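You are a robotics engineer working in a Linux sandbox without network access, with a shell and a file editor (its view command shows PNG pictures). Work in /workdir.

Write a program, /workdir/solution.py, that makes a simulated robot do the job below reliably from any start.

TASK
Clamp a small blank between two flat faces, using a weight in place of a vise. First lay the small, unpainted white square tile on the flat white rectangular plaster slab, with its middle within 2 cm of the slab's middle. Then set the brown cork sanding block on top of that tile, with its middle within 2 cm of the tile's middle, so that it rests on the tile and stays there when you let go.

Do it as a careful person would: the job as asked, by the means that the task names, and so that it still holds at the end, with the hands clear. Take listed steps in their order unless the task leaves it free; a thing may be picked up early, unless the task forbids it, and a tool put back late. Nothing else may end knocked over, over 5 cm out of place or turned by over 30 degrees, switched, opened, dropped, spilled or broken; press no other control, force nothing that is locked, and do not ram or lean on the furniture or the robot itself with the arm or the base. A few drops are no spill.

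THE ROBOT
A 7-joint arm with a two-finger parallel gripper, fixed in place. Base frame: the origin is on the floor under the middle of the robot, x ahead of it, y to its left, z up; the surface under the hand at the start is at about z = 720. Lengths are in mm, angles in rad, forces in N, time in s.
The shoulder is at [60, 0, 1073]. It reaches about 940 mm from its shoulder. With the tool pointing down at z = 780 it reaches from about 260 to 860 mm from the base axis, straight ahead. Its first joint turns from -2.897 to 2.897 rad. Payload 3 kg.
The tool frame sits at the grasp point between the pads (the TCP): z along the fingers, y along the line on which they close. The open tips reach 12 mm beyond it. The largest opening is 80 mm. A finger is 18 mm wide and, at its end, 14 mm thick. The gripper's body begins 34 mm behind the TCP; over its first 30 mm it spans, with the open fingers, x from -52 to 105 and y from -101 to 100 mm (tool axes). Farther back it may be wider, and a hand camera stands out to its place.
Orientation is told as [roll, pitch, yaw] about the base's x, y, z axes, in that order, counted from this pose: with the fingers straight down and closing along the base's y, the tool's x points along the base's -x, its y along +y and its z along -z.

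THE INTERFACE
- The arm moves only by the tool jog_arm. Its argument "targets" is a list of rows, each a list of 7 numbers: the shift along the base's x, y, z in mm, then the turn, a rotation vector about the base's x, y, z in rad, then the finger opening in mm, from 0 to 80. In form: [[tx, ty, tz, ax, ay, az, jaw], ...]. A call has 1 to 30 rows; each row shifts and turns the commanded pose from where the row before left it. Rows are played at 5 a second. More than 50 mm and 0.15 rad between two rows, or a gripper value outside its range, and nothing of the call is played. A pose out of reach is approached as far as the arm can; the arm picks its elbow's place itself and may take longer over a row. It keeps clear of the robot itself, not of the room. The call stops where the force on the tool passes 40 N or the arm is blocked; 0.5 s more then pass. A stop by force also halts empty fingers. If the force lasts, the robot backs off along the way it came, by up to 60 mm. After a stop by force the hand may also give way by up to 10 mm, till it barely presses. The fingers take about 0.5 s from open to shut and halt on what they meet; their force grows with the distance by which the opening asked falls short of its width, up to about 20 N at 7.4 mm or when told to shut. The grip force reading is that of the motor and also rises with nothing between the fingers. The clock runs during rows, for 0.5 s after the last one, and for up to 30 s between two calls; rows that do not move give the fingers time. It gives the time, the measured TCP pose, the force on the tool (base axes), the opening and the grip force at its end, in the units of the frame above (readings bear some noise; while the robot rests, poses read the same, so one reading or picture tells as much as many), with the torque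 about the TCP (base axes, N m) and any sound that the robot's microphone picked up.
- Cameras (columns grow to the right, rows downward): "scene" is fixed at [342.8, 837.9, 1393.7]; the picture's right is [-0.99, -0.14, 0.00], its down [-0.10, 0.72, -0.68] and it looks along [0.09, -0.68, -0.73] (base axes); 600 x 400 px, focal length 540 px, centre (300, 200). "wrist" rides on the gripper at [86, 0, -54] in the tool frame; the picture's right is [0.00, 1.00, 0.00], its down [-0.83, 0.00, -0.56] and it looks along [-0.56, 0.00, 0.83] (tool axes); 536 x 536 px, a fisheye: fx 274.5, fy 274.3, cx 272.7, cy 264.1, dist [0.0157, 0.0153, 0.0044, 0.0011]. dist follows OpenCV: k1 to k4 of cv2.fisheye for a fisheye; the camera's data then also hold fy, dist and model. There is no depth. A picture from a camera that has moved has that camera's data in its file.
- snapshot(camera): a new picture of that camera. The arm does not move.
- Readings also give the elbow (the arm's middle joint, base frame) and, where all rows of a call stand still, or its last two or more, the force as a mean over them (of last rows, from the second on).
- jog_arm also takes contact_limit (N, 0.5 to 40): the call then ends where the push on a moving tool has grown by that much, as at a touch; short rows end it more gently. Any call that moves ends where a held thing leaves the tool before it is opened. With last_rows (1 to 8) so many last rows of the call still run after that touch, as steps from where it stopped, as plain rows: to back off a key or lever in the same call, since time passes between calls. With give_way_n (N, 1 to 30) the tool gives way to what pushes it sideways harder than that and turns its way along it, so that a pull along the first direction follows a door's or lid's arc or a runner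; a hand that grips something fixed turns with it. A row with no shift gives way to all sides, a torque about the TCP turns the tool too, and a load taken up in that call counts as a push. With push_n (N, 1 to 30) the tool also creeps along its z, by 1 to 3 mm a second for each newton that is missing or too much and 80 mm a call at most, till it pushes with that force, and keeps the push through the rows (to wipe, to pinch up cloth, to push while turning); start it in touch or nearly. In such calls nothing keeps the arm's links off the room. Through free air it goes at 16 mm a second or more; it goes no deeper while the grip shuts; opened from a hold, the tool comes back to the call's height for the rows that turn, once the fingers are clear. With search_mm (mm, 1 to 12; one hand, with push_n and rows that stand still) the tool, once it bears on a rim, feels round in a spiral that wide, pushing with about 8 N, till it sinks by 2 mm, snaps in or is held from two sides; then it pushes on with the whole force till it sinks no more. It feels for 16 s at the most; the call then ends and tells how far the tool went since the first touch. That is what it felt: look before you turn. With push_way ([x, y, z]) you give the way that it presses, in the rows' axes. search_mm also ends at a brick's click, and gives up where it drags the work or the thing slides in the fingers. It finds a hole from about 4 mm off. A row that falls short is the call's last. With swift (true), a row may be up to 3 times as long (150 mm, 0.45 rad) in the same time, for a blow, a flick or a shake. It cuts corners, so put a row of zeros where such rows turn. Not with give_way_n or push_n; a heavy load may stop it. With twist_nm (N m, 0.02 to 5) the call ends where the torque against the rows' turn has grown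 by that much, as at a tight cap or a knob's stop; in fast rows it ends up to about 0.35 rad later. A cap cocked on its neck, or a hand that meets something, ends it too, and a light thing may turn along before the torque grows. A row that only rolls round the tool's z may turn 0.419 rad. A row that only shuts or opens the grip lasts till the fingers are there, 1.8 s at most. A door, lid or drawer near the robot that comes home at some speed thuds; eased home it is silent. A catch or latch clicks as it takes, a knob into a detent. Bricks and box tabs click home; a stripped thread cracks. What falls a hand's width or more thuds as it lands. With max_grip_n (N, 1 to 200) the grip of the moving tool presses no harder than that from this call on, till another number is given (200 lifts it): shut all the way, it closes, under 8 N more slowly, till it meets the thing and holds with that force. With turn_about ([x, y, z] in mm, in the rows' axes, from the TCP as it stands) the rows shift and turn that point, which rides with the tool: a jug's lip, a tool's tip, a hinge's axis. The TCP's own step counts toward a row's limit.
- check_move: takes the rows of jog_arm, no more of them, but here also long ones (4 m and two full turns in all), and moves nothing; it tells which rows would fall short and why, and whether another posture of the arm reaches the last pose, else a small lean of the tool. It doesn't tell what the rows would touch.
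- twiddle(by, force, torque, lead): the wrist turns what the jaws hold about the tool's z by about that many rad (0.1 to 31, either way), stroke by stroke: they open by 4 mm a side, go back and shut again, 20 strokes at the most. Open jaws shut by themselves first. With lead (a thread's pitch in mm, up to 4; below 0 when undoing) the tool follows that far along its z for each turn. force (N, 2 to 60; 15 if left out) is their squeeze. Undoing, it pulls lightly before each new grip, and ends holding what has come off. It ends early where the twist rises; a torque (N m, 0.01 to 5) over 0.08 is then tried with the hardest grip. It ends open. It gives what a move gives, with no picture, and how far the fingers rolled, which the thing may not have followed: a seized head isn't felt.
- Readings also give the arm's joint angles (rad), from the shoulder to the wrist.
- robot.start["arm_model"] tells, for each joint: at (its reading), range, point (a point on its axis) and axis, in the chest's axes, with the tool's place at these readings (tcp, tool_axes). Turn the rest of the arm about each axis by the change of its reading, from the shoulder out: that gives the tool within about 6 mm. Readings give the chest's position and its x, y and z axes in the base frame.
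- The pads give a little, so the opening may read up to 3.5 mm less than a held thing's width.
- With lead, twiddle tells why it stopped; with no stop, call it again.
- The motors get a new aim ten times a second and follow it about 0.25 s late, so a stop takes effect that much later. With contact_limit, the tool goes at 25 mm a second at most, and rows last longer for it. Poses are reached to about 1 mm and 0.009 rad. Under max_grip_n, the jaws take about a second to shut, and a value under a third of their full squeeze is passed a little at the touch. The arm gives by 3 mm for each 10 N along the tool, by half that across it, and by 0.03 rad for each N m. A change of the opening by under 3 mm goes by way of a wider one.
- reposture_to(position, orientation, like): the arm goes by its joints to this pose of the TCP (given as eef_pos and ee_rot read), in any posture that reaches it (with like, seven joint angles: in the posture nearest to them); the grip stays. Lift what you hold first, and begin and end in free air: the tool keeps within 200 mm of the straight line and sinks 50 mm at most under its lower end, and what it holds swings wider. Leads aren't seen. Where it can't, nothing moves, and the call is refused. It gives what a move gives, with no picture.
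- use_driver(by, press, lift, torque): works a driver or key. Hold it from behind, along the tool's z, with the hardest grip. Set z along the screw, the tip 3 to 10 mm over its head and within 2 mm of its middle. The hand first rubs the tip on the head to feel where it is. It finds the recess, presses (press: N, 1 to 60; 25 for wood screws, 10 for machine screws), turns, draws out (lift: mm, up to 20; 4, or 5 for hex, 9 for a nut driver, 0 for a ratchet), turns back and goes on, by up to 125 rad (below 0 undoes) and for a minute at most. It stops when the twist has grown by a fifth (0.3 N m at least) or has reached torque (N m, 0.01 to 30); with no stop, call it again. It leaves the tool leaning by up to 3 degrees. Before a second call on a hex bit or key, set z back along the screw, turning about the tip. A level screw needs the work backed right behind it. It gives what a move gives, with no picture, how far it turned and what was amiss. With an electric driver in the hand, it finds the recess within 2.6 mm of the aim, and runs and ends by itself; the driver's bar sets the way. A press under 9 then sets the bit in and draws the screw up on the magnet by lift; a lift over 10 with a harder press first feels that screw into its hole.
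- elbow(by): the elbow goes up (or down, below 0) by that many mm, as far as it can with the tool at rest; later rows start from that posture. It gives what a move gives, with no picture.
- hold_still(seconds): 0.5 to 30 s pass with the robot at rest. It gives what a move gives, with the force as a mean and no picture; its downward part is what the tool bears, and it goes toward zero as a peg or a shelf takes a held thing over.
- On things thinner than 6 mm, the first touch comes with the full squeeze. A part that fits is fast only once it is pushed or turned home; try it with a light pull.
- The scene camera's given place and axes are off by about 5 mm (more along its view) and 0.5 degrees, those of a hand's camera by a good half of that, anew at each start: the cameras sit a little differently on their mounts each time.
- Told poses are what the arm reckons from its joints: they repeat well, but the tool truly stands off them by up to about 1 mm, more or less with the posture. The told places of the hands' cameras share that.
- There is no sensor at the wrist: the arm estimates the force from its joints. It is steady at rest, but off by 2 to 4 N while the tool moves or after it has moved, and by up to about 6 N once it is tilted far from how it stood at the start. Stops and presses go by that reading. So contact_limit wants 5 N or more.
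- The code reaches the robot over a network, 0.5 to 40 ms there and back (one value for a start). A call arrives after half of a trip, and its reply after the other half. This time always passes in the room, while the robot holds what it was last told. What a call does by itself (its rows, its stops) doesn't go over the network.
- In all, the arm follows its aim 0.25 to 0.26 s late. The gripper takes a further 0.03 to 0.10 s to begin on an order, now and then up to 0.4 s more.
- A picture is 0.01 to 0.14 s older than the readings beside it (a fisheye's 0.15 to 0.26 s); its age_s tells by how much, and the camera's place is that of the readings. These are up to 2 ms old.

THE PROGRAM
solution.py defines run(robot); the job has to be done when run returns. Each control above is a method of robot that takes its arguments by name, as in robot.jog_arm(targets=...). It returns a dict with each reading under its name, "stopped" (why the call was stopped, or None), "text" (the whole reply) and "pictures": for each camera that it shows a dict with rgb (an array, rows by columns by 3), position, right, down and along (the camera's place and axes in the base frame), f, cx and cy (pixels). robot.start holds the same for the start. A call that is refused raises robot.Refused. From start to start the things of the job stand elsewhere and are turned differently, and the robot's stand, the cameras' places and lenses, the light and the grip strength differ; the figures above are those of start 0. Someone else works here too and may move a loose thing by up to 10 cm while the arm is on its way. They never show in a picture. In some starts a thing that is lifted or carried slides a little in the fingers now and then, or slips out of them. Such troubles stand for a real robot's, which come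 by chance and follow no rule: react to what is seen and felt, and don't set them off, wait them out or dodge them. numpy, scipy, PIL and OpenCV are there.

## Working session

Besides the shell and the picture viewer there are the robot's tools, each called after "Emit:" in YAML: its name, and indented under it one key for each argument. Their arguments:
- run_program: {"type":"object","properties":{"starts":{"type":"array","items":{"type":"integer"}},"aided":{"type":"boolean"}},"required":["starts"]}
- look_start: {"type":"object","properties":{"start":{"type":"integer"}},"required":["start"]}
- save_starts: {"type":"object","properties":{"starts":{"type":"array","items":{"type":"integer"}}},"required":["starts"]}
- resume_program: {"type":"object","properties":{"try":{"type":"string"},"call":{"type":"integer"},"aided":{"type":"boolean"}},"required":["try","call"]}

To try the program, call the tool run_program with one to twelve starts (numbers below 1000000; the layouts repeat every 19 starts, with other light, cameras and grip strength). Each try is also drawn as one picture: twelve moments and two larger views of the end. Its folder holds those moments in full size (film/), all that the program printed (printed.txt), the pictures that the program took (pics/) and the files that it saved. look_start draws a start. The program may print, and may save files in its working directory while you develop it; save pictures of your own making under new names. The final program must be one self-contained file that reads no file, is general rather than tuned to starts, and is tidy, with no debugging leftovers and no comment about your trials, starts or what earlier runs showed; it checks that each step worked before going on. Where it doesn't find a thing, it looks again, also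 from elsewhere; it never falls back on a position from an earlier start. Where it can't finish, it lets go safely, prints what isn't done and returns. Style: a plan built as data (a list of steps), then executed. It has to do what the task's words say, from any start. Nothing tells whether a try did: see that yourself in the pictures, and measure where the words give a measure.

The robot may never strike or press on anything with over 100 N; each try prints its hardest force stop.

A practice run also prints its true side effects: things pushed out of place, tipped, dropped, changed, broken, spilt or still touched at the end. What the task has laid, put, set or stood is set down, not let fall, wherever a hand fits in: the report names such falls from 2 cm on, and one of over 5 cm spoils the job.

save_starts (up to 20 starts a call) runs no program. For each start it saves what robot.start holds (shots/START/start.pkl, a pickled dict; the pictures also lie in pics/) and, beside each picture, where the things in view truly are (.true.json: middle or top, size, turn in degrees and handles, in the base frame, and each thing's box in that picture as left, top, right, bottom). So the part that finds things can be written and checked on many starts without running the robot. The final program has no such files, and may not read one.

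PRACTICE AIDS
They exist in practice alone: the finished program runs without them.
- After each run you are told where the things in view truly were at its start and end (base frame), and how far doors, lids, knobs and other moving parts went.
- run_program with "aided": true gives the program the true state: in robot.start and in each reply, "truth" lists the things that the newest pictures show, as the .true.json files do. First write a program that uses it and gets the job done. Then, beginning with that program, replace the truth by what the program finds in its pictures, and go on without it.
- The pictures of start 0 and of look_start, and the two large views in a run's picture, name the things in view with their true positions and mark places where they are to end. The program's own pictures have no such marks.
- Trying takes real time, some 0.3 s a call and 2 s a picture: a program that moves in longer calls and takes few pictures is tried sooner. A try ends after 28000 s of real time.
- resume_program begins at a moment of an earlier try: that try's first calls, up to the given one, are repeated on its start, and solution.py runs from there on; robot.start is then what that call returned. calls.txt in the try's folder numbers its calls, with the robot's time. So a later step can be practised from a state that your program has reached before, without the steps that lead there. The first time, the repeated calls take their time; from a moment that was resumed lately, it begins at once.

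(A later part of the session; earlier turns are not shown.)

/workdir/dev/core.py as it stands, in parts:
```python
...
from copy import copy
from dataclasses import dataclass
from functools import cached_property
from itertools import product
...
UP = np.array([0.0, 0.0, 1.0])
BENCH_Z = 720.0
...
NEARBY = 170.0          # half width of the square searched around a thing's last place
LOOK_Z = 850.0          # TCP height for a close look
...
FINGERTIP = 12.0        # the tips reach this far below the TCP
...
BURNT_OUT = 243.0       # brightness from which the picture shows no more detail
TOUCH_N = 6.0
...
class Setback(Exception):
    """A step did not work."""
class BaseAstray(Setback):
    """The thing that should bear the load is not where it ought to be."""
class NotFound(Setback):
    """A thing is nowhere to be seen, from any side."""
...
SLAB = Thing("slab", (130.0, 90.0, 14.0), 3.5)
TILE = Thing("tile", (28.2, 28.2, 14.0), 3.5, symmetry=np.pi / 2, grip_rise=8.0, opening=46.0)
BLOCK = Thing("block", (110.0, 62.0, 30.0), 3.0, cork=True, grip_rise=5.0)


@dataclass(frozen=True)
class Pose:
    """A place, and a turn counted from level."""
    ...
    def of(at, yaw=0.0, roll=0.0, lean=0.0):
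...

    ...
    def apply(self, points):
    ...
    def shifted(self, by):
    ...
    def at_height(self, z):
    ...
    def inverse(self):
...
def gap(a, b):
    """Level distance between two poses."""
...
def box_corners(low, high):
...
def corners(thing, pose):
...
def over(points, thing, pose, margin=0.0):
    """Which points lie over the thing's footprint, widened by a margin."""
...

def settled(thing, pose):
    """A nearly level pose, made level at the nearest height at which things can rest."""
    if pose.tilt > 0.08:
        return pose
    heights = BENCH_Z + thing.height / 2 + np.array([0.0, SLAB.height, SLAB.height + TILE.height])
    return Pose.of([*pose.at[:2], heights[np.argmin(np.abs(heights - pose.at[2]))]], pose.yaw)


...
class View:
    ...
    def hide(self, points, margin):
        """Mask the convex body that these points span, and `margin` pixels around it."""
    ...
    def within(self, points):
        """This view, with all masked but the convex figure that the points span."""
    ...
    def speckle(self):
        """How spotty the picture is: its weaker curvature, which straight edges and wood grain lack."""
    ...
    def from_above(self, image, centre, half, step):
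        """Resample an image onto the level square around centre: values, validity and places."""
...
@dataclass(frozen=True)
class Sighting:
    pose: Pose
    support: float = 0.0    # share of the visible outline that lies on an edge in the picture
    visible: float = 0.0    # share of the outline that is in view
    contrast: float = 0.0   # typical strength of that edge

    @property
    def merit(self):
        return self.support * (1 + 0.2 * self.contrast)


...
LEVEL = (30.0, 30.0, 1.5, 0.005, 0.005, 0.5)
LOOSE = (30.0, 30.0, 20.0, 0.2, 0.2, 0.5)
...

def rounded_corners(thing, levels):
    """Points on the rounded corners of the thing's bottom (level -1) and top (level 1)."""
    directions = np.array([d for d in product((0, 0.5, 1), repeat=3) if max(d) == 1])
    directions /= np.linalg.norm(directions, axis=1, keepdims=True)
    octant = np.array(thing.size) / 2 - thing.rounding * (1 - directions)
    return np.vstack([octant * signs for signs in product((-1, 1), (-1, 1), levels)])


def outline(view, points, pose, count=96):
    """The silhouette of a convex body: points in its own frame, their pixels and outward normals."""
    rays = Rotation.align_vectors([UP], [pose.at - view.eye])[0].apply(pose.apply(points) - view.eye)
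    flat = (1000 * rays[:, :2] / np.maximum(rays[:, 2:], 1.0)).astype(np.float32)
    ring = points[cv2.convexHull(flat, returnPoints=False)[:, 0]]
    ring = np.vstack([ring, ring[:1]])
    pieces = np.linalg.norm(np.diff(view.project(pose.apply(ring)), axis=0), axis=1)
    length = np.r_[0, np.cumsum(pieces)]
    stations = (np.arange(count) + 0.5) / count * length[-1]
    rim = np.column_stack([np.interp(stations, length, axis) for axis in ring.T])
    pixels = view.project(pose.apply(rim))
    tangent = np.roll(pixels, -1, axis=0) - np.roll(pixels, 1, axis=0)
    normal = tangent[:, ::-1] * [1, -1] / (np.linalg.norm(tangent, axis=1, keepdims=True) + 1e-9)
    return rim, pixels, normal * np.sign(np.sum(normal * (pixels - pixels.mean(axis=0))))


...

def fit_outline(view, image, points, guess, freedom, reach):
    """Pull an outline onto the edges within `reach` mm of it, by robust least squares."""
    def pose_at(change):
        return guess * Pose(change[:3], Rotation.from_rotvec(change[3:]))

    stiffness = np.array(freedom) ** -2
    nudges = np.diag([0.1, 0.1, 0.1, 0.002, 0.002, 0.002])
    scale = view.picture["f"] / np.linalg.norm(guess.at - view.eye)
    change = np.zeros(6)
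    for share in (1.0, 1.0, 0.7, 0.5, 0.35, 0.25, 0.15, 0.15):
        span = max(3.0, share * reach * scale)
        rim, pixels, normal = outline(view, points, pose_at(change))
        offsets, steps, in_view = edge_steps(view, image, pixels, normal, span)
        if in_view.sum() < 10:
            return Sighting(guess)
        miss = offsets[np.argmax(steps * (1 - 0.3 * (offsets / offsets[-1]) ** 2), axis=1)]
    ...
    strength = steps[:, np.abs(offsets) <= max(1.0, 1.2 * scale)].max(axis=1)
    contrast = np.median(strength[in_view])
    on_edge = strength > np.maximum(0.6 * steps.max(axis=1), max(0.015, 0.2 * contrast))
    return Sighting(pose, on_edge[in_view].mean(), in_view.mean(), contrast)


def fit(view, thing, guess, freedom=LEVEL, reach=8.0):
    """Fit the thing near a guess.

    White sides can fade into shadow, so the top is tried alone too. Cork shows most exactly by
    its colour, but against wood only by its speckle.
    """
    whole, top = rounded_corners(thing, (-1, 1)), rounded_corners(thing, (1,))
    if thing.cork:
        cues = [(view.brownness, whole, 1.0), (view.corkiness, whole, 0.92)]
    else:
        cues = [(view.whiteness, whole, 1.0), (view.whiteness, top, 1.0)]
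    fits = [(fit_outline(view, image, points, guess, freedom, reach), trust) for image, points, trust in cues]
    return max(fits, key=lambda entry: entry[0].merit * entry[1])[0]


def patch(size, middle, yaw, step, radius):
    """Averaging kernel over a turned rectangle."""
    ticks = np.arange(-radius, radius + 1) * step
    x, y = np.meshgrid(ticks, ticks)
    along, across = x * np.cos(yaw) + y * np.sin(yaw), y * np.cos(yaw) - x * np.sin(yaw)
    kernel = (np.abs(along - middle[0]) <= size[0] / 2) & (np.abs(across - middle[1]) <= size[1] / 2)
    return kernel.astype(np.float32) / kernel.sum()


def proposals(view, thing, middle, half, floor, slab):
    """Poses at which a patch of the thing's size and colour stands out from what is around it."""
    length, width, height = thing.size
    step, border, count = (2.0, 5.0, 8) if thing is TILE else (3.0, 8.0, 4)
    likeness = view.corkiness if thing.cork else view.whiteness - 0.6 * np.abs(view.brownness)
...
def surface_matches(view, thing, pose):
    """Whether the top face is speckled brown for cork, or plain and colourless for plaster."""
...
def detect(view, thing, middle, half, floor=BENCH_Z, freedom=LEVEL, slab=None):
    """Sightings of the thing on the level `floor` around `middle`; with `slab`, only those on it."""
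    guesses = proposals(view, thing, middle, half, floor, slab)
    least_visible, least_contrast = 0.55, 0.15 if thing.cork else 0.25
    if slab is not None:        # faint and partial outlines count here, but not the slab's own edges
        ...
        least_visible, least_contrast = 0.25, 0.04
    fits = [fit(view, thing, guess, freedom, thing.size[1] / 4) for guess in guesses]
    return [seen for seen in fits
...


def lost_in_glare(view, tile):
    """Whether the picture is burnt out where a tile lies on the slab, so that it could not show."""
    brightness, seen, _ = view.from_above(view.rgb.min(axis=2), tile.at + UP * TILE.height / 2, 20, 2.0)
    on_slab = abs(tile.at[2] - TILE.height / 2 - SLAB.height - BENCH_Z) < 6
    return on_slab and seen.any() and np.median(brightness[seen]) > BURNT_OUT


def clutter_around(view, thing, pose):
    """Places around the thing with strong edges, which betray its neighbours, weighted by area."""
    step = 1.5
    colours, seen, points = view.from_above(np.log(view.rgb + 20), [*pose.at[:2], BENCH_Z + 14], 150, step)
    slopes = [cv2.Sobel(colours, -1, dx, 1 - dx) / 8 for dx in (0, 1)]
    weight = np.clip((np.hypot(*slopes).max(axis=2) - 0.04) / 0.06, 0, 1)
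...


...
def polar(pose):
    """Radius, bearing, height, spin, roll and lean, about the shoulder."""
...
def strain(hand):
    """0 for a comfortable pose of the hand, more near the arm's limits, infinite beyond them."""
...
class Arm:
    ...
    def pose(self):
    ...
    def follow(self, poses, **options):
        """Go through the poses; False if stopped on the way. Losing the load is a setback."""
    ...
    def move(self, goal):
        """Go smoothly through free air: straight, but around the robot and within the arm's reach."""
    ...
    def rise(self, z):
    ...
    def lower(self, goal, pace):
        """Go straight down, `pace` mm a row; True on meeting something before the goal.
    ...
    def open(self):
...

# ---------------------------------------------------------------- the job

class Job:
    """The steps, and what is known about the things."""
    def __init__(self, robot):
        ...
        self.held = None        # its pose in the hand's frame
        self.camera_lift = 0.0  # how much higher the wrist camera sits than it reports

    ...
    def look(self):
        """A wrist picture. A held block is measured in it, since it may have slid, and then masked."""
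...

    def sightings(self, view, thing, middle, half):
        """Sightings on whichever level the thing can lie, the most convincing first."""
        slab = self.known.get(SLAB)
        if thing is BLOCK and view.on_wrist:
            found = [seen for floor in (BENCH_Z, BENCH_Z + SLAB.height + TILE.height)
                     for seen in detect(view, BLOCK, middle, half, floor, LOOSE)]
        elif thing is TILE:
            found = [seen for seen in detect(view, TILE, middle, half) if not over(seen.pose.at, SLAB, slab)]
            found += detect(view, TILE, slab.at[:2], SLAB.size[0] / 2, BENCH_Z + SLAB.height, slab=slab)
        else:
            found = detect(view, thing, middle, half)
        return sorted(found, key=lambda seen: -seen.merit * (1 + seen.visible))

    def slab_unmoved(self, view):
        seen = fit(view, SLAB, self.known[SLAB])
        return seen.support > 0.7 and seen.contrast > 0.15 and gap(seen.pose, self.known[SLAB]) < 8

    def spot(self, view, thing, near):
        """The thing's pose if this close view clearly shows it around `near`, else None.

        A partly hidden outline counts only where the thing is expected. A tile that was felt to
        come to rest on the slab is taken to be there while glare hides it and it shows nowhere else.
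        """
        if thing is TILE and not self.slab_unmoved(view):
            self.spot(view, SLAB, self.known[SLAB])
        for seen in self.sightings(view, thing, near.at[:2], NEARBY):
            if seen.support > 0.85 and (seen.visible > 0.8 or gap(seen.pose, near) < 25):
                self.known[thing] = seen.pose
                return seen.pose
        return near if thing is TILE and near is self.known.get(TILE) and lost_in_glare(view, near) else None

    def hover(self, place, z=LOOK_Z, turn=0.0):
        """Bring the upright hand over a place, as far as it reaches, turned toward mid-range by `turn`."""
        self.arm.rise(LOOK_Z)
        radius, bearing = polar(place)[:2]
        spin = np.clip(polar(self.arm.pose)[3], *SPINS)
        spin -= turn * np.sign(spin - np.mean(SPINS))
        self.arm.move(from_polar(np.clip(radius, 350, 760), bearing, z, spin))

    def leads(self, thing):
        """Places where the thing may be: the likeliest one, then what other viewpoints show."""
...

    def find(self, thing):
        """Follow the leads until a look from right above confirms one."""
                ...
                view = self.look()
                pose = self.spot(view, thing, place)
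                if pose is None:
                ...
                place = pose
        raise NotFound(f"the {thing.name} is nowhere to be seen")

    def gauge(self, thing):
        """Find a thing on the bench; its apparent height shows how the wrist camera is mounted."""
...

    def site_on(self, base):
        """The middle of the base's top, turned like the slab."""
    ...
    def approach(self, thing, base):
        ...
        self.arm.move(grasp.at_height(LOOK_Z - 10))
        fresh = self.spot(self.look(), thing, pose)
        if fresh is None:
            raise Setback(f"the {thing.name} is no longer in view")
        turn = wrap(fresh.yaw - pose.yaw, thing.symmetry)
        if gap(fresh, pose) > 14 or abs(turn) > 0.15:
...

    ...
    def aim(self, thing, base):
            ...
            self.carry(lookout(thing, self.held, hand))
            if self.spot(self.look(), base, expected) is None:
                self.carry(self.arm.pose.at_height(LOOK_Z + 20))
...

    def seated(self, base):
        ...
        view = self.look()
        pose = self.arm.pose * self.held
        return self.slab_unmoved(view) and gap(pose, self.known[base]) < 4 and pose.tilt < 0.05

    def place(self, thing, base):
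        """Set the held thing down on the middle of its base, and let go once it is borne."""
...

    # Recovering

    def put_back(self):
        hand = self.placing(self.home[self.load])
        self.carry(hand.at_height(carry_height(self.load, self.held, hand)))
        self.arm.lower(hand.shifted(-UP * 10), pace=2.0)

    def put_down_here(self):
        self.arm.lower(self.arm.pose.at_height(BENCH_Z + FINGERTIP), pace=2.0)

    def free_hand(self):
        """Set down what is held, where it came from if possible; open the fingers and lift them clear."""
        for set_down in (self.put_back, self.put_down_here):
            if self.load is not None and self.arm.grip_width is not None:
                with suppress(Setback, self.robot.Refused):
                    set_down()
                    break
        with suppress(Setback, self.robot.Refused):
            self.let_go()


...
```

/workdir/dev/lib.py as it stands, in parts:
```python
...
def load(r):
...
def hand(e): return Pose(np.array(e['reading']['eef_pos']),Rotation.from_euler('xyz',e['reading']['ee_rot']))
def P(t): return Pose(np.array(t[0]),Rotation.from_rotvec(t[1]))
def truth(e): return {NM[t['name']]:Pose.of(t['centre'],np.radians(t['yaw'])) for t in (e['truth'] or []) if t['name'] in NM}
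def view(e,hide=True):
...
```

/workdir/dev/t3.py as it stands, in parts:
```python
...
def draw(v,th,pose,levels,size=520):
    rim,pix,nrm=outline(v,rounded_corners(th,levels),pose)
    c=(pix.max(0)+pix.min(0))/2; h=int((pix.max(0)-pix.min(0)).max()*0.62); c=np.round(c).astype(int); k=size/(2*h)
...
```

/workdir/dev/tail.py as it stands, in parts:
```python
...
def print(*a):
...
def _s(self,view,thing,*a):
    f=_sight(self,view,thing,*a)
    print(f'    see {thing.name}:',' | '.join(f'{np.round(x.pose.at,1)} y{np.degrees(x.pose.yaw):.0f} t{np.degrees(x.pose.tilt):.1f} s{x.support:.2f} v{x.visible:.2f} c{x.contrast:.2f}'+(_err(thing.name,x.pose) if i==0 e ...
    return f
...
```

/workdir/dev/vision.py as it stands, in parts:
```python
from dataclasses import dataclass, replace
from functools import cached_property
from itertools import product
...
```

View /workdir/dev/a.png

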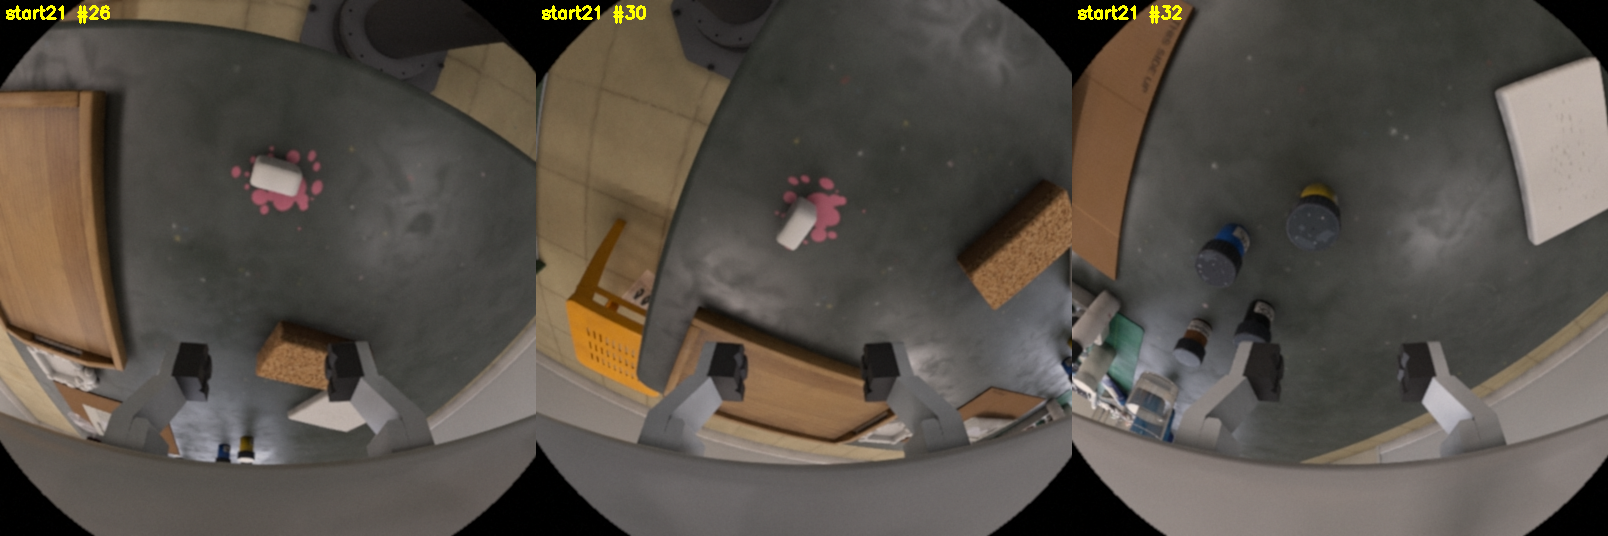

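```bash
cd /workdir && cp dev/core.py dev/core_006.py && python - <<'EOF'
s=open('dev/core.py').read()
def rep(a,b,n=1):
    global s
    assert s.count(a)>=1,a
    s=s.replace(a,b)
rep("from dataclasses import dataclass\n","from dataclasses import dataclass, replace\n")
rep('''cork=True, grip_rise=5.0)
''','''cork=True, grip_rise=5.0)
ON_EDGE = {thing: replace(thing, size=(thing.size[0], thing.size[2], thing.size[1]), symmetry=np.pi)
           for thing in (TILE, BLOCK)}      # as a thing may stand after a fall
''')
rep('''class Sighting:
    pose: Pose
''','''class Sighting:
    shape: Thing
    pose: Pose
''')
rep("def fit_outline(view, image, points, guess, freedom, reach):","def fit_outline(view, image, thing, levels, guess, freedom, reach):")
rep('''    stiffness = np.array(freedom) ** -2
''','''    points = rounded_corners(thing, levels)
    stiffness = np.array(freedom) ** -2
''')
rep("return Sighting(guess)","return Sighting(thing, guess)")
rep("return Sighting(pose, on_edge","return Sighting(thing, pose, on_edge")
rep("    whole, top = rounded_corners(thing, (-1, 1)), rounded_corners(thing, (1,))\n","    whole, top = (-1, 1), (1,)\n")
rep("    fits = [(fit_outline(view, image, points, guess, freedom, reach), trust) for image, points, trust in cues]","    fits = [(fit_outline(view, image, thing, levels, guess, freedom, reach), trust) for image, levels, trust in cues]")
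rep("(2.0, 5.0, 8) if thing is TILE else","(2.0, 5.0, 8) if length < 50 else")
rep("fit(view, thing, guess, freedom, thing.size[1] / 4)","fit(view, thing, guess, freedom, sorted(thing.size)[1] / 4)")
old=s[s.index("def lost_in_glare("):s.index("def clutter_around(")]
rep(old,'''def lost_in_glare(view, tile):
    """Whether the picture is burnt out where the tile lies, so that it could not show."""
    brightness, seen, _ = view.from_above(view.rgb.min(axis=2), tile.at + UP * TILE.height / 2, 20, 2.0)
    return seen.any() and np.median(brightness[seen]) > BURNT_OUT


''')
rep('''    step = 1.5
    colours''','''    step = 1.5
    view.hide(corners(thing, pose), 4)
    colours''')
rep('''def settled(thing, pose):''','''def at_slab_level(thing, pose):
    return abs(pose.at[2] - thing.height / 2 - SLAB.height - BENCH_Z) < 6


def settled(thing, pose):''')
old=s[s.index("    def sightings(self"):s.index("    def hover(self")]
rep(old,'''    def sightings(self, view, thing, middle, half):
        """Sightings on whichever level and side the thing can lie, the most convincing first."""
        slab = self.known.get(SLAB)
        found = []
        for shape in [thing, ON_EDGE[thing]] if thing in self.home else [thing]:
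            if thing is BLOCK and view.on_wrist:
                for floor in (BENCH_Z, BENCH_Z + SLAB.height + TILE.height):
                    found += detect(view, shape, middle, half, floor, LOOSE)
            elif thing is TILE:
                found += [seen for seen in detect(view, shape, middle, half) if not over(seen.pose.at, SLAB, slab)]
                found += detect(view, shape, slab.at[:2], SLAB.size[0] / 2, BENCH_Z + SLAB.height, slab=slab)
            else:
                found += detect(view, shape, middle, half)
        return sorted(found, key=lambda seen: -seen.merit * (1 + seen.visible) * (1 if seen.shape is thing else 0.93))

    def slab_unmoved(self, view):
        seen = fit(view, SLAB, self.known[SLAB])
        return seen.support > 0.7 and seen.contrast > 0.15 and gap(seen.pose, self.known[SLAB]) < 8

    def spot(self, view, thing, near):
        """The sighting of the thing if this close view clearly shows it around `near`, else None.

        A partly hidden outline counts only where the thing is expected. A tile that was felt to
        come to rest on the slab is taken to be there while glare hides it and it shows nowhere else.
        """
        if thing is TILE and not self.slab_unmoved(view):
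            self.spot(view, SLAB, self.known[SLAB])
        last = self.known.get(thing)
        for seen in self.sightings(view, thing, near.at[:2], NEARBY):
            expected = near if thing is TILE and at_slab_level(seen.shape, seen.pose) else last
            if seen.support > 0.85 and (seen.visible > 0.8 or expected and gap(seen.pose, expected) < 25):
                self.known[thing] = seen.pose
                return seen
        if thing is TILE and last and at_slab_level(TILE, last) and lost_in_glare(view, last):
            return Sighting(TILE, last)
        return None

    def lies_flat(self, thing):
        """Whether a fresh look shows the thing lying flat around its last place."""
        seen = self.spot(self.look(), thing, self.known[thing])
        return seen is not None and seen.shape is thing

''')
old=s[s.index("                pose = self.spot(view, thing, place)"):s.index('        raise NotFound(f"the {thing.name} is nowhere')]
rep(old,'''                seen = self.spot(view, thing, place)
                if seen is None:
                    break
                if gap(seen.pose, place) < 45:
                    self.clutter[thing] = clutter_around(view, seen.shape, seen.pose)
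                    if seen.shape is thing:
                        return
                    self.tip_over(seen.shape, settled(seen.shape, seen.pose), self.clutter[thing])
                    raise Setback("it stood on its edge and first had to be laid flat")
                place = seen.pose
''')
rep('''        fresh = self.spot(self.look(), thing, pose)
        if fresh is None:
            raise Setback(f"the {thing.name} is no longer in view")
''','''        if not self.lies_flat(thing):
            raise Setback(f"the {thing.name} is no longer in view")
        fresh = self.known[thing]
''')
rep("if self.spot(self.look(), base, expected) is None:","if not self.lies_flat(base):")
rep('''        pose = self.arm.pose * self.held
        return self.slab_unmoved(view)''','''        pose = self.arm.pose * self.held
        if base is TILE and pose.at[2] - BLOCK.height / 2 > self.site_on(TILE).pose.at[2] + 8:
            raise BaseAstray("the block meets something above the tile's face")
        return self.slab_unmoved(view)''')
rep('''    # Recovering

''','''    # Recovering

    def tip_over(self, shape, pose, clutter):
        """Lay a standing thing flat by pushing its top to the freer side with the shut fingertips."""
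        start, end = best_push(shape, pose, clutter, polar(self.arm.pose)[3])
        self.arm.jaw = 0.0
        self.arm.move(start.at_height(LOOK_Z))
        self.arm.move(start.shifted(UP * 35))
        if not self.arm.lower(start, pace=3.0):
            path = [Pose(at, start.turn) for at in np.linspace(start.at, end.at, 15)]
            self.arm.follow(path, contact_limit=2 * TOUCH_N)
        self.arm.rise(LOOK_Z)

''')
rep('''# ---------------------------------------------------------------- the job
''','''def best_push(shape, pose, clutter, spin):
    """First and last pose of a push that tips a standing thing over, clear of its neighbours."""
    points, weights = clutter
    length, thickness, height = shape.size
    options = []
    for side, yaw in product((-1, 1), (-np.pi / 2, np.pi / 2)):
        way = Pose.of(np.zeros(3), pose.yaw).apply([0.0, side, 0.0])
        start = Pose.of(pose.at + UP * (height / 2 - 7 + FINGERTIP) - way * (thickness / 2 + 18), pose.yaw + yaw)
        end = start.shifted(way * (9 + 0.8 * height))
        landing = pose.shifted(way * (thickness + height) / 2)
        in_the_way = weights @ over(points, replace(shape, size=(length, height, thickness)), landing, 8)
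        options.append((strain(start) + strain(end) + in_the_way / 40 + 0.2 * abs(polar(start)[3] - spin), start, end))
    cost, start, end = min(options, key=lambda option: option[0])
    if not np.isfinite(cost):
        raise Setback(f"the {shape.name} stands on its edge, out of reach")
    return start, end


# ---------------------------------------------------------------- the job
''')
open('dev/core.py','w').write(s)
t=open('dev/tail.py').read()
t=t.replace("f'{np.round(x.pose.at,1)} y","f'{\"\" if x.shape is thing else \"EDGE\"}{np.round(x.pose.at,1)} y")
open('dev/tail.py','w').write(t)
EOF
cat > dev/t13.py <<'EOF'
# flat or on edge: what does the pipeline say on close tile views
import sys; sys.path.insert(0,'dev')
from lib import *
from multiprocessing import Pool
class R: start={}
def one(r):
    out=[]; k=0
    for n,e in load(r).items():
        T=truth(e)
        if TILE not in T or e['cam']!='wrist' or e['holding']=='tile' or 'slab' not in e['known']: continue
        if BLOCK in T and gap(T[BLOCK],T[TILE])<25 or gap(hand(e),T[TILE])>90 or not 800<hand(e).at[2]<900: continue
        tt=[t['tilt'] for t in e['truth'] if t['name']=='blank tile'][0]
        k+=1
        if k>6 and tt<5: continue
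        j=Job(R); j.known={SLAB:P(e['known']['slab'])}; j.home={TILE:1}
        S=j.sightings(view(e),TILE,T[TILE].at[:2],NEARBY)
        f=lambda x:f'{"flat" if x.shape is TILE else "EDGE"} s{x.support:.2f} v{x.visible:.2f} c{x.contrast:.2f} d{gap(x.pose,T[TILE]):.0f}'
        ed=[x for x in S if x.shape is not TILE]
        A=[x for x in S if x.support>.85 and (x.visible>.8 or gap(x.pose,T[TILE])<25)]
        if tt>5 or not A or A[0].shape is not TILE or gap(A[0].pose,T[TILE])>9 or ed and ed[0].support>.85 and ed[0].visible>.8: out.append(f'{r} #{n} tilt{tt} '+' | '.join(map(f,S[:3])))
        else: out.append('')
    return out
if __name__=='__main__':
    cv2.setNumThreads(1)
    R_=[r.split('/')[1] for g in sys.argv[1:] for r in sorted(glob.glob('runs/'+g))]
    with Pool(2) as p: O=[x for o in p.imap(one,R_) for x in o]
    print(len(O)); print('\n'.join([x for x in O if x][:40]))
EOF
time python dev/t13.py '005_*' '006_*'
```

```text
129
005_start10 #4 tilt0 flat s1.00 v1.00 c0.55 d1 | EDGE s0.95 v1.00 c0.52 d1 | EDGE s0.73 v1.00 c0.41 d8
005_start10 #16 tilt0 flat s1.00 v1.00 c0.55 d1 | EDGE s0.98 v1.00 c0.54 d1 | EDGE s0.68 v1.00 c0.51 d11
005_start10 #18 tilt0 flat s1.00 v1.00 c0.54 d2 | EDGE s0.99 v1.00 c0.54 d2 | EDGE s0.68 v1.00 c0.49 d12
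005_start10 #35 tilt0 flat s0.97 v1.00 c0.16 d1 | EDGE s0.95 v1.00 c0.16 d3
005_start10 #37 tilt0 flat s1.00 v1.00 c0.17 d1 | EDGE s0.98 v1.00 c0.17 d3
005_start12 #24 tilt0 flat s0.95 v1.00 c0.14 d1 | EDGE s0.93 v1.00 c0.32 d209 | EDGE s0.68 v1.00 c0.27 d180
005_start12 #26 tilt0 flat s1.00 v1.00 c0.15 d3 | EDGE s0.93 v1.00 c0.31 d211 | EDGE s0.89 v1.00 c0.11 d2
005_start13 #6 tilt0 flat s1.00 v1.00 c0.34 d1 | EDGE s0.85 v0.85 c0.40 d8
005_start13 #44 tilt0 EDGE s0.90 v0.62 c0.23 d14 | flat s0.83 v0.55 c0.23 d2 | EDGE s0.95 v0.42 c0.22 d9
005_start14 #23 tilt0 flat s1.00 v1.00 c0.15 d4 | EDGE s0.98 v1.00 c0.14 d8
005_start14 #25 tilt0 flat s1.00 v1.00 c0.14 d4 | EDGE s0.98 v1.00 c0.13 d8
005_start16 #6 tilt0 flat s1.00 v1.00 c0.59 d3 | EDGE s0.99 v1.00 c0.64 d1 | EDGE s0.82 v1.00 c0.47 d2
005_start16 #25 tilt0 flat s0.98 v1.00 c0.14 d5 | EDGE s0.88 v1.00 c0.13 d2
005_start17 #4 tilt0 flat s1.00 v1.00 c0.43 d4 | EDGE s0.91 v1.00 c0.37 d7 | EDGE s0.94 v0.82 c0.28 d134
005_start17 #24 tilt0 flat s1.00 v1.00 c0.13 d3 | EDGE s0.94 v1.00 c0.13 d6 | EDGE s0.89 v1.00 c0.12 d6
005_start17 #26 tilt0 flat s1.00 v1.00 c0.13 d4 | EDGE s1.00 v1.00 c0.13 d7 | EDGE s0.99 v0.71 c0.14 d17
005_start3 #6 tilt0 flat s1.00 v1.00 c0.47 d5 | EDGE s0.92 v1.00 c0.45 d3 | EDGE s0.74 v1.00 c0.31 d1
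005_start5 #4 tilt0 flat s0.82 v1.00 c0.58 d3 | EDGE s0.77 v0.74 c0.66 d11 | EDGE s0.69 v0.74 c0.66 d7
005_start9 #6 tilt0 flat s1.00 v1.00 c0.63 d0 | EDGE s1.00 v1.00 c0.63 d3 | EDGE s1.00 v1.00 c0.63 d2
006_start1 #4 tilt0 flat s1.00 v1.00 c0.77 d1 | EDGE s1.00 v1.00 c0.74 d3 | EDGE s0.97 v1.00 c0.75 d3
006_start1 #6 tilt0 flat s1.00 v1.00 c0.68 d2 | EDGE s0.98 v1.00 c0.72 d1 | EDGE s0.68 v0.58 c0.76 d175
006_start1 #17 tilt0 flat s1.00 v1.00 c0.71 d1 | EDGE s0.99 v1.00 c0.72 d3
006_start1 #34 tilt0 flat s1.00 v1.00 c0.18 d1 | EDGE s0.88 v1.00 c0.17 d4
006_start12 #5 tilt0 flat s1.00 v1.00 c0.74 d3 | EDGE s0.94 v1.00 c0.72 d2 | EDGE s0.76 v1.00 c0.39 d6
006_start12 #26 tilt0 flat s1.00 v1.00 c0.14 d1 | EDGE s0.94 v0.99 c0.30 d210 | EDGE s0.76 v0.74 c0.13 d8
006_start18 #4 tilt0 flat s0.99 v1.00 c0.42 d1 | EDGE s0.97 v0.92 c0.27 d189 | EDGE s0.75 v1.00 c0.28 d179
006_start18 #6 tilt0 flat s1.00 v1.00 c0.58 d1 | EDGE s0.90 v1.00 c0.25 d189 | EDGE s0.91 v0.71 c0.25 d185
006_start19 #4 tilt0 flat s1.00 v1.00 c0.53 d1 | EDGE s0.85 v1.00 c0.27 d179 | EDGE s0.83 v1.00 c0.25 d175
006_start19 #6 tilt0 flat s1.00 v1.00 c0.48 d3 | EDGE s0.98 v1.00 c0.43 d4 | EDGE s0.97 v1.00 c0.26 d155
006_start20 #4 tilt0 flat s0.82 v1.00 c0.51 d3 | EDGE s0.67 v0.64 c0.51 d185
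006_start20 #10 tilt0 flat s0.83 v1.00 c0.57 d3 | EDGE s0.74 v1.00 c0.56 d4 | EDGE s0.82 v0.79 c0.27 d121
006_start20 #15 tilt0 flat s1.00 v1.00 c0.65 d2 | EDGE s0.98 v1.00 c0.69 d1
006_start20 #32 tilt0 flat s1.00 v1.00 c0.17 d1 | EDGE s0.90 v1.00 c0.15 d2
006_start20 #34 tilt0 flat s1.00 v1.00 c0.16 d1 | EDGE s0.92 v1.00 c0.16 d2
006_start21 #17 tilt0 flat s1.00 v1.00 c0.55 d3 | EDGE s1.00 v1.00 c0.58 d3
006_start21 #26 tilt90 EDGE s0.99 v1.00 c0.38 d4 | EDGE s0.99 v1.00 c0.37 d4
006_start21 #30 tilt90 EDGE s1.00 v1.00 c0.40 d2
006_start21 #50 tilt90 EDGE s1.00 v1.00 c0.39 d2
006_start25 #6 tilt0 flat s1.00 v1.00 c0.70 d4 | EDGE s0.88 v1.00 c0.65 d3
real	1m11.115s
user	2m19.514s
sys	0m0.763s
```

```bash
cd /workdir && cat > dev/t14.py <<'EOF'
import sys; sys.path.insert(0,'dev')
from lib import *
from t3 import draw
class R: start={}
ims=[]
for a in sys.argv[1:]:
    r,n,k=a.split(':'); e=load(r)[int(n)]; T=truth(e); v=view(e)
    j=Job(R); j.known={SLAB:P(e['known']['slab'])}; j.home={TILE:1}; j.wary=True
    S=j.sightings(v,TILE,T[TILE].at[:2],NEARBY); x=S[int(k)]
    print(a,np.round(x.pose.at),x.support,[round(fit_outline(v,v.whiteness,x.shape,l,x.pose,LEVEL,7).support,2) for l in ((1,),(-1,1))])
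    ims.append(np.vstack([draw(v,x.shape,x.pose,(1,),260),draw(v,x.shape,x.pose,(-1,1),260)]))
cv2.imwrite('dev/a.png',np.hstack(ims))
EOF
python dev/t14.py 005_start5:4:0 006_start20:4:0 006_start20:10:0 005_start12:24:1 006_start18:4:1 006_start19:6:2
```

```text
005_start5:4:0 [611. 205. 727.] 0.8229166666666666 [np.float64(0.82), np.float64(0.75)]
006_start20:4:0 [784. 257. 727.] 0.8229166666666666 [np.float64(0.82), np.float64(0.8)]
006_start20:10:0 [783. 257. 727.] 0.8333333333333334 [np.float64(0.83), np.float64(0.8)]
005_start12:24:1 [866. 194. 734.] 0.9270833333333334 [np.float64(0.93), np.float64(0.8)]
006_start18:4:1 [905. 184. 734.] 0.9659090909090909 [np.float64(0.94), np.float64(0.45)]
006_start19:6:2 [785. 167. 734.] 0.96875 [np.float64(0.97), np.float64(0.75)]
```

View /workdir/dev/a.png

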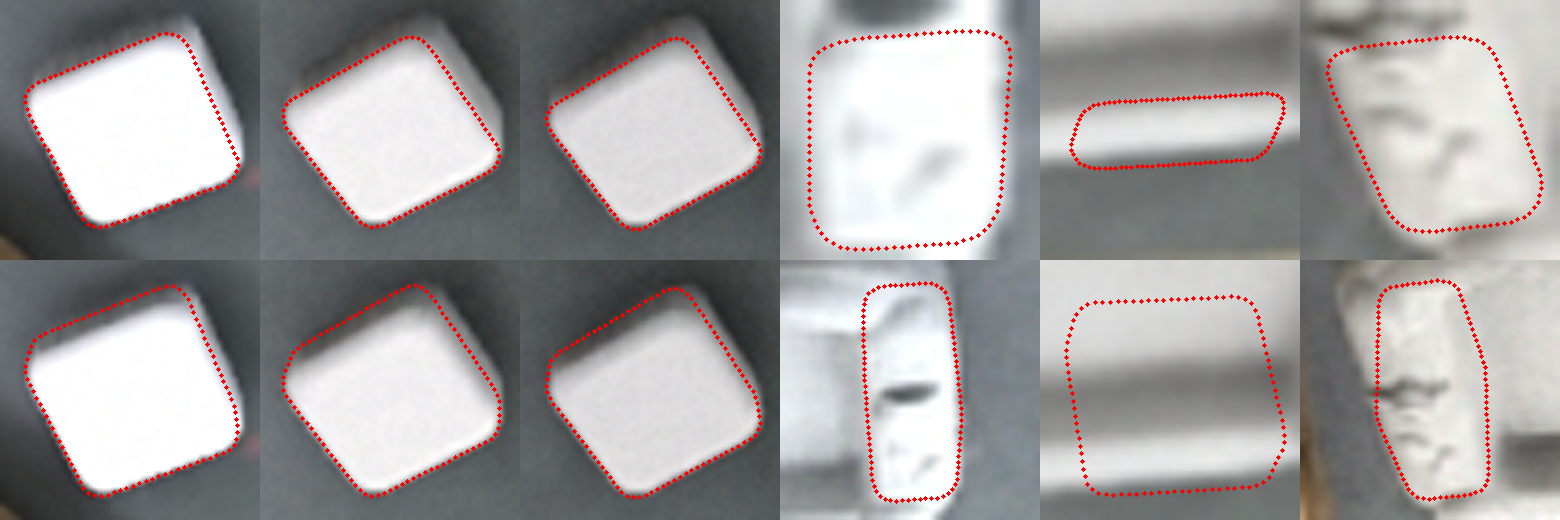

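```bash
cd /workdir && python - <<'EOF'
s=open('dev/core.py').read()
def rep(a,b):
    global s
    assert s.count(a)>=1,a
    s=s.replace(a,b)
rep(s[s.index("def rounded_corners("):s.index("def outline(")],'''def rounded_corners(thing, signs):
    """Points on the rounded corners that the sign triples name."""
    directions = np.array([d for d in product((0, 0.5, 1), repeat=3) if max(d) == 1])
    directions /= np.linalg.norm(directions, axis=1, keepdims=True)
    octant = np.array(thing.size) / 2 - thing.rounding * (1 - directions)
    return np.vstack([octant * corner for corner in signs])


''')
rep("def fit_outline(view, image, thing, levels,","def fit_outline(view, image, thing, signs,")
rep("points = rounded_corners(thing, levels)","points = rounded_corners(thing, signs)")
rep('''    contrast = np.median(strength[in_view])
    on_edge = strength > np.maximum(0.6 * steps.max(axis=1), max(0.015, 0.2 * contrast))
    return Sighting(thing, pose, on_edge[in_view].mean(), in_view.mean(), contrast)
''','''    contrast, typical = np.percentile(strength[in_view], [25, 50])
    on_edge = strength > np.maximum(0.6 * steps.max(axis=1), max(0.015, 0.2 * typical))
    return Sighting(thing, pose, on_edge[in_view].mean(), in_view.mean(), contrast)
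''')
rep("    contrast: float = 0.0   # typical strength of that edge","    contrast: float = 0.0   # strength that three quarters of that edge reach")
rep(s[s.index('    """Fit the thing near a guess.'):s.index("def patch(")],'''    """Fit the thing near a guess.

    Each white side may be lit or lost in shadow. Cork shows most exactly by its colour, but
    against wood only by its speckle.
    """
    x, y, _ = np.sign(guess.inverse().apply(view.eye))
    top = list(product((-1, 1), (-1, 1), (1,)))
    end, side = [(x, -1, -1), (x, 1, -1)], [(-1, y, -1), (1, y, -1)]
    if thing.cork:
        cues = [(image, list(product((-1, 1), repeat=3))) for image in (view.brownness, view.corkiness)]
    else:
        cues = [(view.whiteness, top + sides) for sides in ([], end + side, end, side)]
    best = Sighting(thing, guess)
    for number, (image, signs) in enumerate(cues):
        if best.support > 0.97 or number > 1 and best.support < 0.6:
            break
        seen = fit_outline(view, image, thing, signs, guess, freedom, reach)
        if seen.merit > 1.03 * best.merit:
            best = seen
    return best


''')
open('dev/core.py','w').write(s)
t=open('dev/t3.py').read()
t=t.replace("rounded_corners(th,levels),pose)","rounded_corners(th,list(product((-1,1),(-1,1),levels))),pose)")
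open('dev/t3.py','w').write(t)
EOF
cat > dev/t8.py <<'EOF'
# candidate features of white things over logged pictures
import sys; sys.path.insert(0,'dev')
from lib import *
from multiprocessing import Pool
def one(r):
    out=[]; last={}
    for n,e in load(r).items():
        T=truth(e); H=hand(e)
        if e['cam']!='wrist' or 'slab' not in e['known']: continue
        key=(tuple(np.round(H.at/25)),round(H.yaw/0.3),e['holding'])
        if key in last or not 790<H.at[2]<900: continue
        last[key]=1
        v=view(e); slab=P(e['known']['slab'])
        tt=([t['tilt'] for t in e['truth'] if t['name']=='blank tile']+[0])[0]
        for name,th,sl in (('tile',TILE,None),('onslab',TILE,slab),('edge',ON_EDGE[TILE],None),('slab',SLAB,None)):
            base=SLAB if th is SLAB else TILE
            if e['holding']==base.name: continue
            if sl and gap(H,slab)>130: continue
            vv=v
            if sl:
                inner=np.array(SLAB.size)/2-[4,4,0]; vv=v.within(slab.apply(box_corners(inner*[-1,-1,1],inner)))
            for g in (proposals(v,th,slab.at[:2],65,734,sl) if sl else proposals(v,th,H.at[:2],NEARBY,720,None)):
                x=fit(vv,th,g,LEVEL,sorted(th.size)[1]/4)
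                if x.support<0.6 or x.visible<0.25: continue
                if base is TILE and not sl and over(x.pose.at,SLAB,slab): continue
                ok=base in T and gap(x.pose,T[base])<12
                if ok and base is TILE and (tt>45)!=(name=='edge'): continue
                out.append(dict(r=r,n=n,th=name,ok=ok,s=x.support,v=x.visible,c=float(x.contrast),m=surface_matches(vv,th,x.pose),at=x.pose.at,d=gap(H,x.pose)))
    return out
if __name__=='__main__':
    cv2.setNumThreads(1)
    R=[r.split('/')[1] for g in sys.argv[1:] for r in sorted(glob.glob('runs/'+g)) if glob.glob(r+'/log.pkl')]
    with Pool(2) as p: C=[c for o in p.imap(one,R) for c in o]
    pickle.dump(C,open('dev/cand.pkl','wb')); print(len(C))
EOF
cat > dev/t9.py <<'EOF'
import pickle,numpy as np
C=pickle.load(open('dev/cand.pkl','rb'))
f=lambda c:f"{c['r'][2:]}#{c['n']} s{c['s']:.2f} v{c['v']:.2f} c{c['c']:.2f} {np.round(c['at'][:2])} d{c['d']:.0f}"
for th in ('tile','onslab','edge','slab'):
    best={}
    for c in C:
        if c['th']==th and c['ok'] and c['d']<110:
            k=(c['r'],c['n'])
            if k not in best or c['s']>best[k]['s']: best[k]=c
    G=list(best.values())
    print('==',th,len(G),*[f"{k}{np.round(np.percentile([c[k] for c in G],[0,5,50]),2)}" for k in 'svc'],'nomatch',sum(not c['m'] for c in G))
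    B=[c for c in C if c['th']==th and not c['ok'] and c['m'] and c['v']>(0.25 if th=='onslab' else 0.8) and c['s']>.82]
    print('  false',len(B))
    for c in sorted(B,key=lambda c:-c['c'])[:5]: print('  FALSE',f(c))
EOF
time python dev/t8.py '005_*' '006_*' && python dev/t9.py
```

```text
1784
== tile 59 s[0.88 0.94 1.  ] v[1. 1. 1.] c[0.26 0.31 0.42] nomatch 0
  false 75
  FALSE 5_start5#6 s0.96 v0.81 c0.35 [717. -83.] d167
  FALSE 6_start26#6 s0.90 v1.00 c0.12 [716. 541.] d194
  FALSE 6_start13#4 s0.83 v0.96 c0.06 [770. 264.] d174
  FALSE 6_start1#40 s0.91 v1.00 c0.05 [547. 333.] d195
  FALSE 6_start18#29 s0.93 v1.00 c0.05 [696. 220.] d62
== onslab 50 s[0.88 0.94 1.  ] v[0.47 0.54 1.  ] c[0.04 0.06 0.12] nomatch 0
  false 15
  FALSE 5_start13#23 s0.88 v0.26 c0.21 [538. 487.] d34
  FALSE 6_start13#34 s0.96 v0.26 c0.12 [542. 479.] d34
  FALSE 5_start13#44 s0.88 v0.27 c0.11 [535. 492.] d48
  FALSE 6_start13#34 s0.92 v0.26 c0.06 [533. 494.] d35
  FALSE 5_start5#29 s0.85 v0.28 c0.05 [393. 260.] d36
== edge 2 s[1. 1. 1.] v[1. 1. 1.] c[0.32 0.32 0.33] nomatch 0
  false 74
  FALSE 6_start18#4 s0.95 v0.91 c0.26 [905. 184.] d187
  FALSE 6_start18#6 s0.94 v0.81 c0.24 [897. 174.] d186
  FALSE 5_start12#24 s0.93 v1.00 c0.18 [866. 194.] d207
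  FALSE 6_start19#6 s0.97 v1.00 c0.18 [785. 167.] d156
  FALSE 6_start12#47 s0.93 v1.00 c0.17 [868. 193.] d208
== slab 70 s[1. 1. 1.] v[0.44 0.54 1.  ] c[0.4  0.44 0.6 ] nomatch 0
  false 2
  FALSE 5_start17#30 s0.88 v0.84 c0.03 [424. 635.] d183
  FALSE 5_start17#14 s0.82 v0.95 c0.02 [612. 390.] d114
real	2m31.101s
user	4m52.251s
sys	0m1.348s
```

```bash
cd /workdir && python - <<'EOF'
s=open('dev/core.py').read()
def rep(a,b):
    global s
    assert s.count(a)>=1,a
    s=s.replace(a,b)
rep(s[s.index("    least_visible, least_contrast = 0.55"):s.index("    fits = [fit(view, thing, guess, freedom, sorted")],'''    least_visible, least_contrast = 0.55, 0.1 if thing.cork else 0.17
    if slab is not None:        # faint and partial outlines count here, but not the slab's own edges
        inner = np.array(SLAB.size) / 2 - [4, 4, 0]
        view = view.within(slab.apply(box_corners(inner * [-1, -1, 1], inner)))
        least_visible, least_contrast = 0.3, 0.025
    if thing in ON_EDGE.values():
        least_visible, least_contrast = 0.93, 1.25 * least_contrast
''')
rep("if thing in self.home else [thing]:","if self.wary and thing in ON_EDGE else [thing]:")
rep("(1 if seen.shape is thing else 0.93)","(1 if seen.shape is thing else 0.85)")
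rep("seen.contrast > 0.15 and gap","seen.contrast > 0.06 and gap")
rep('''        self.camera_lift = 0.0  #''','''        self.wary = False       # set once something has fallen or gone missing
        self.camera_lift = 0.0  #''')
rep(s[s.index("    def find(self, thing):"):s.index("    def gauge(self")],'''    def confirm(self, thing, place, turn):
        """Follow a lead until a look from right above shows the thing; returns that sighting or None."""
        for _ in range(3):
            self.hover(place, turn=turn)
            view = self.look()
            seen = self.spot(view, thing, place)
            if seen is None:
                break
            if gap(seen.pose, place) < 45:
                self.clutter[thing] = clutter_around(view, seen.shape, seen.pose)
                return seen
            place, turn = seen.pose, 0.0
        return None

    def find(self, thing):
        """Find the thing lying flat. One on its edge can pass for flat, but not from two sides."""
        for number, place in enumerate(self.leads(thing)):
            first = second = self.confirm(thing, place, 1.2 if number else 0.0)
            if first and self.wary and thing in ON_EDGE:
                second = self.confirm(thing, first.pose, 1.2)
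            if second is None or gap(first.pose, second.pose) > 15:
                continue
            for seen in (second, first):
                if seen.shape is not thing:
                    self.tip_over(seen.shape, settled(seen.shape, seen.pose), self.clutter[thing])
                    raise Setback("it stood on its edge and first had to be laid flat")
            return
        self.wary = True
        raise NotFound(f"the {thing.name} is nowhere to be seen")

''')
rep('''        for set_down in (self.put_back, self.put_down_here):
            if self.load is not None and self.arm.grip_width is not None:
                with suppress(Setback, self.robot.Refused):
                    set_down()
                    break
''','''        for set_down in (self.put_back, self.put_down_here):
            if self.load is not None and self.arm.grip_width is not None:
                with suppress(Setback, self.robot.Refused):
                    set_down()
                    break
        if self.load is not None and self.arm.grip_width is None:
            self.wary = True
''')
open('dev/core.py','w').write(s)
EOF
cat > dev/t15.py <<'EOF'
import sys; sys.path.insert(0,'dev')
from lib import *
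O=[]
for r in sorted(glob.glob('runs/00[456]_*')):
    r=r.split('/')[1]
    for n,e in load(r).items():
        if 'seated' in e['where'] or 'aim' in e['where']:
            x=fit(view(e),SLAB,P(e['known']['slab'])); O.append((x.contrast,x.support,x.visible,gap(x.pose,P(e['known']['slab'])),r,n,e['where'][6:12]))
for k in (0,1,2):
    for o in sorted(O,key=lambda o:o[k])[:2]: print(np.round(o[:4],2),o[4:])
print(sorted(round(o[3],1) for o in O if 'seat' in o[6])[-3:])
EOF
python dev/t15.py; python dev/t12.py; cat dev/core.py dev/tail.py > solution.py; sed -n 22,28p runs/006_start21/calls.txt | cut -c1-100
```

```text
[0. 0. 0. 0.] ('006_start26', 41, 'seated')
[0.22 1.   0.7  0.68] ('005_start13', 18, 'seated')
[0. 0. 0. 0.] ('006_start26', 41, 'seated')
[0.25 0.86 0.38 5.11] ('005_start14', 74, 'seated')
[0. 0. 0. 0.] ('006_start26', 41, 'seated')
[0.47 1.   0.22 0.94] ('005_start3', 41, 'seated')
[np.float64(5.2), np.float64(5.3), np.float64(6.5)]
19 starts
22 41.2 s jog_arm
23 42.5 s jog_arm
24 43.8 s jog_arm
25 44.8 s jog_arm
26 44.8 s snapshot
27 47.2 s jog_arm
28 47.2 s snapshot
```

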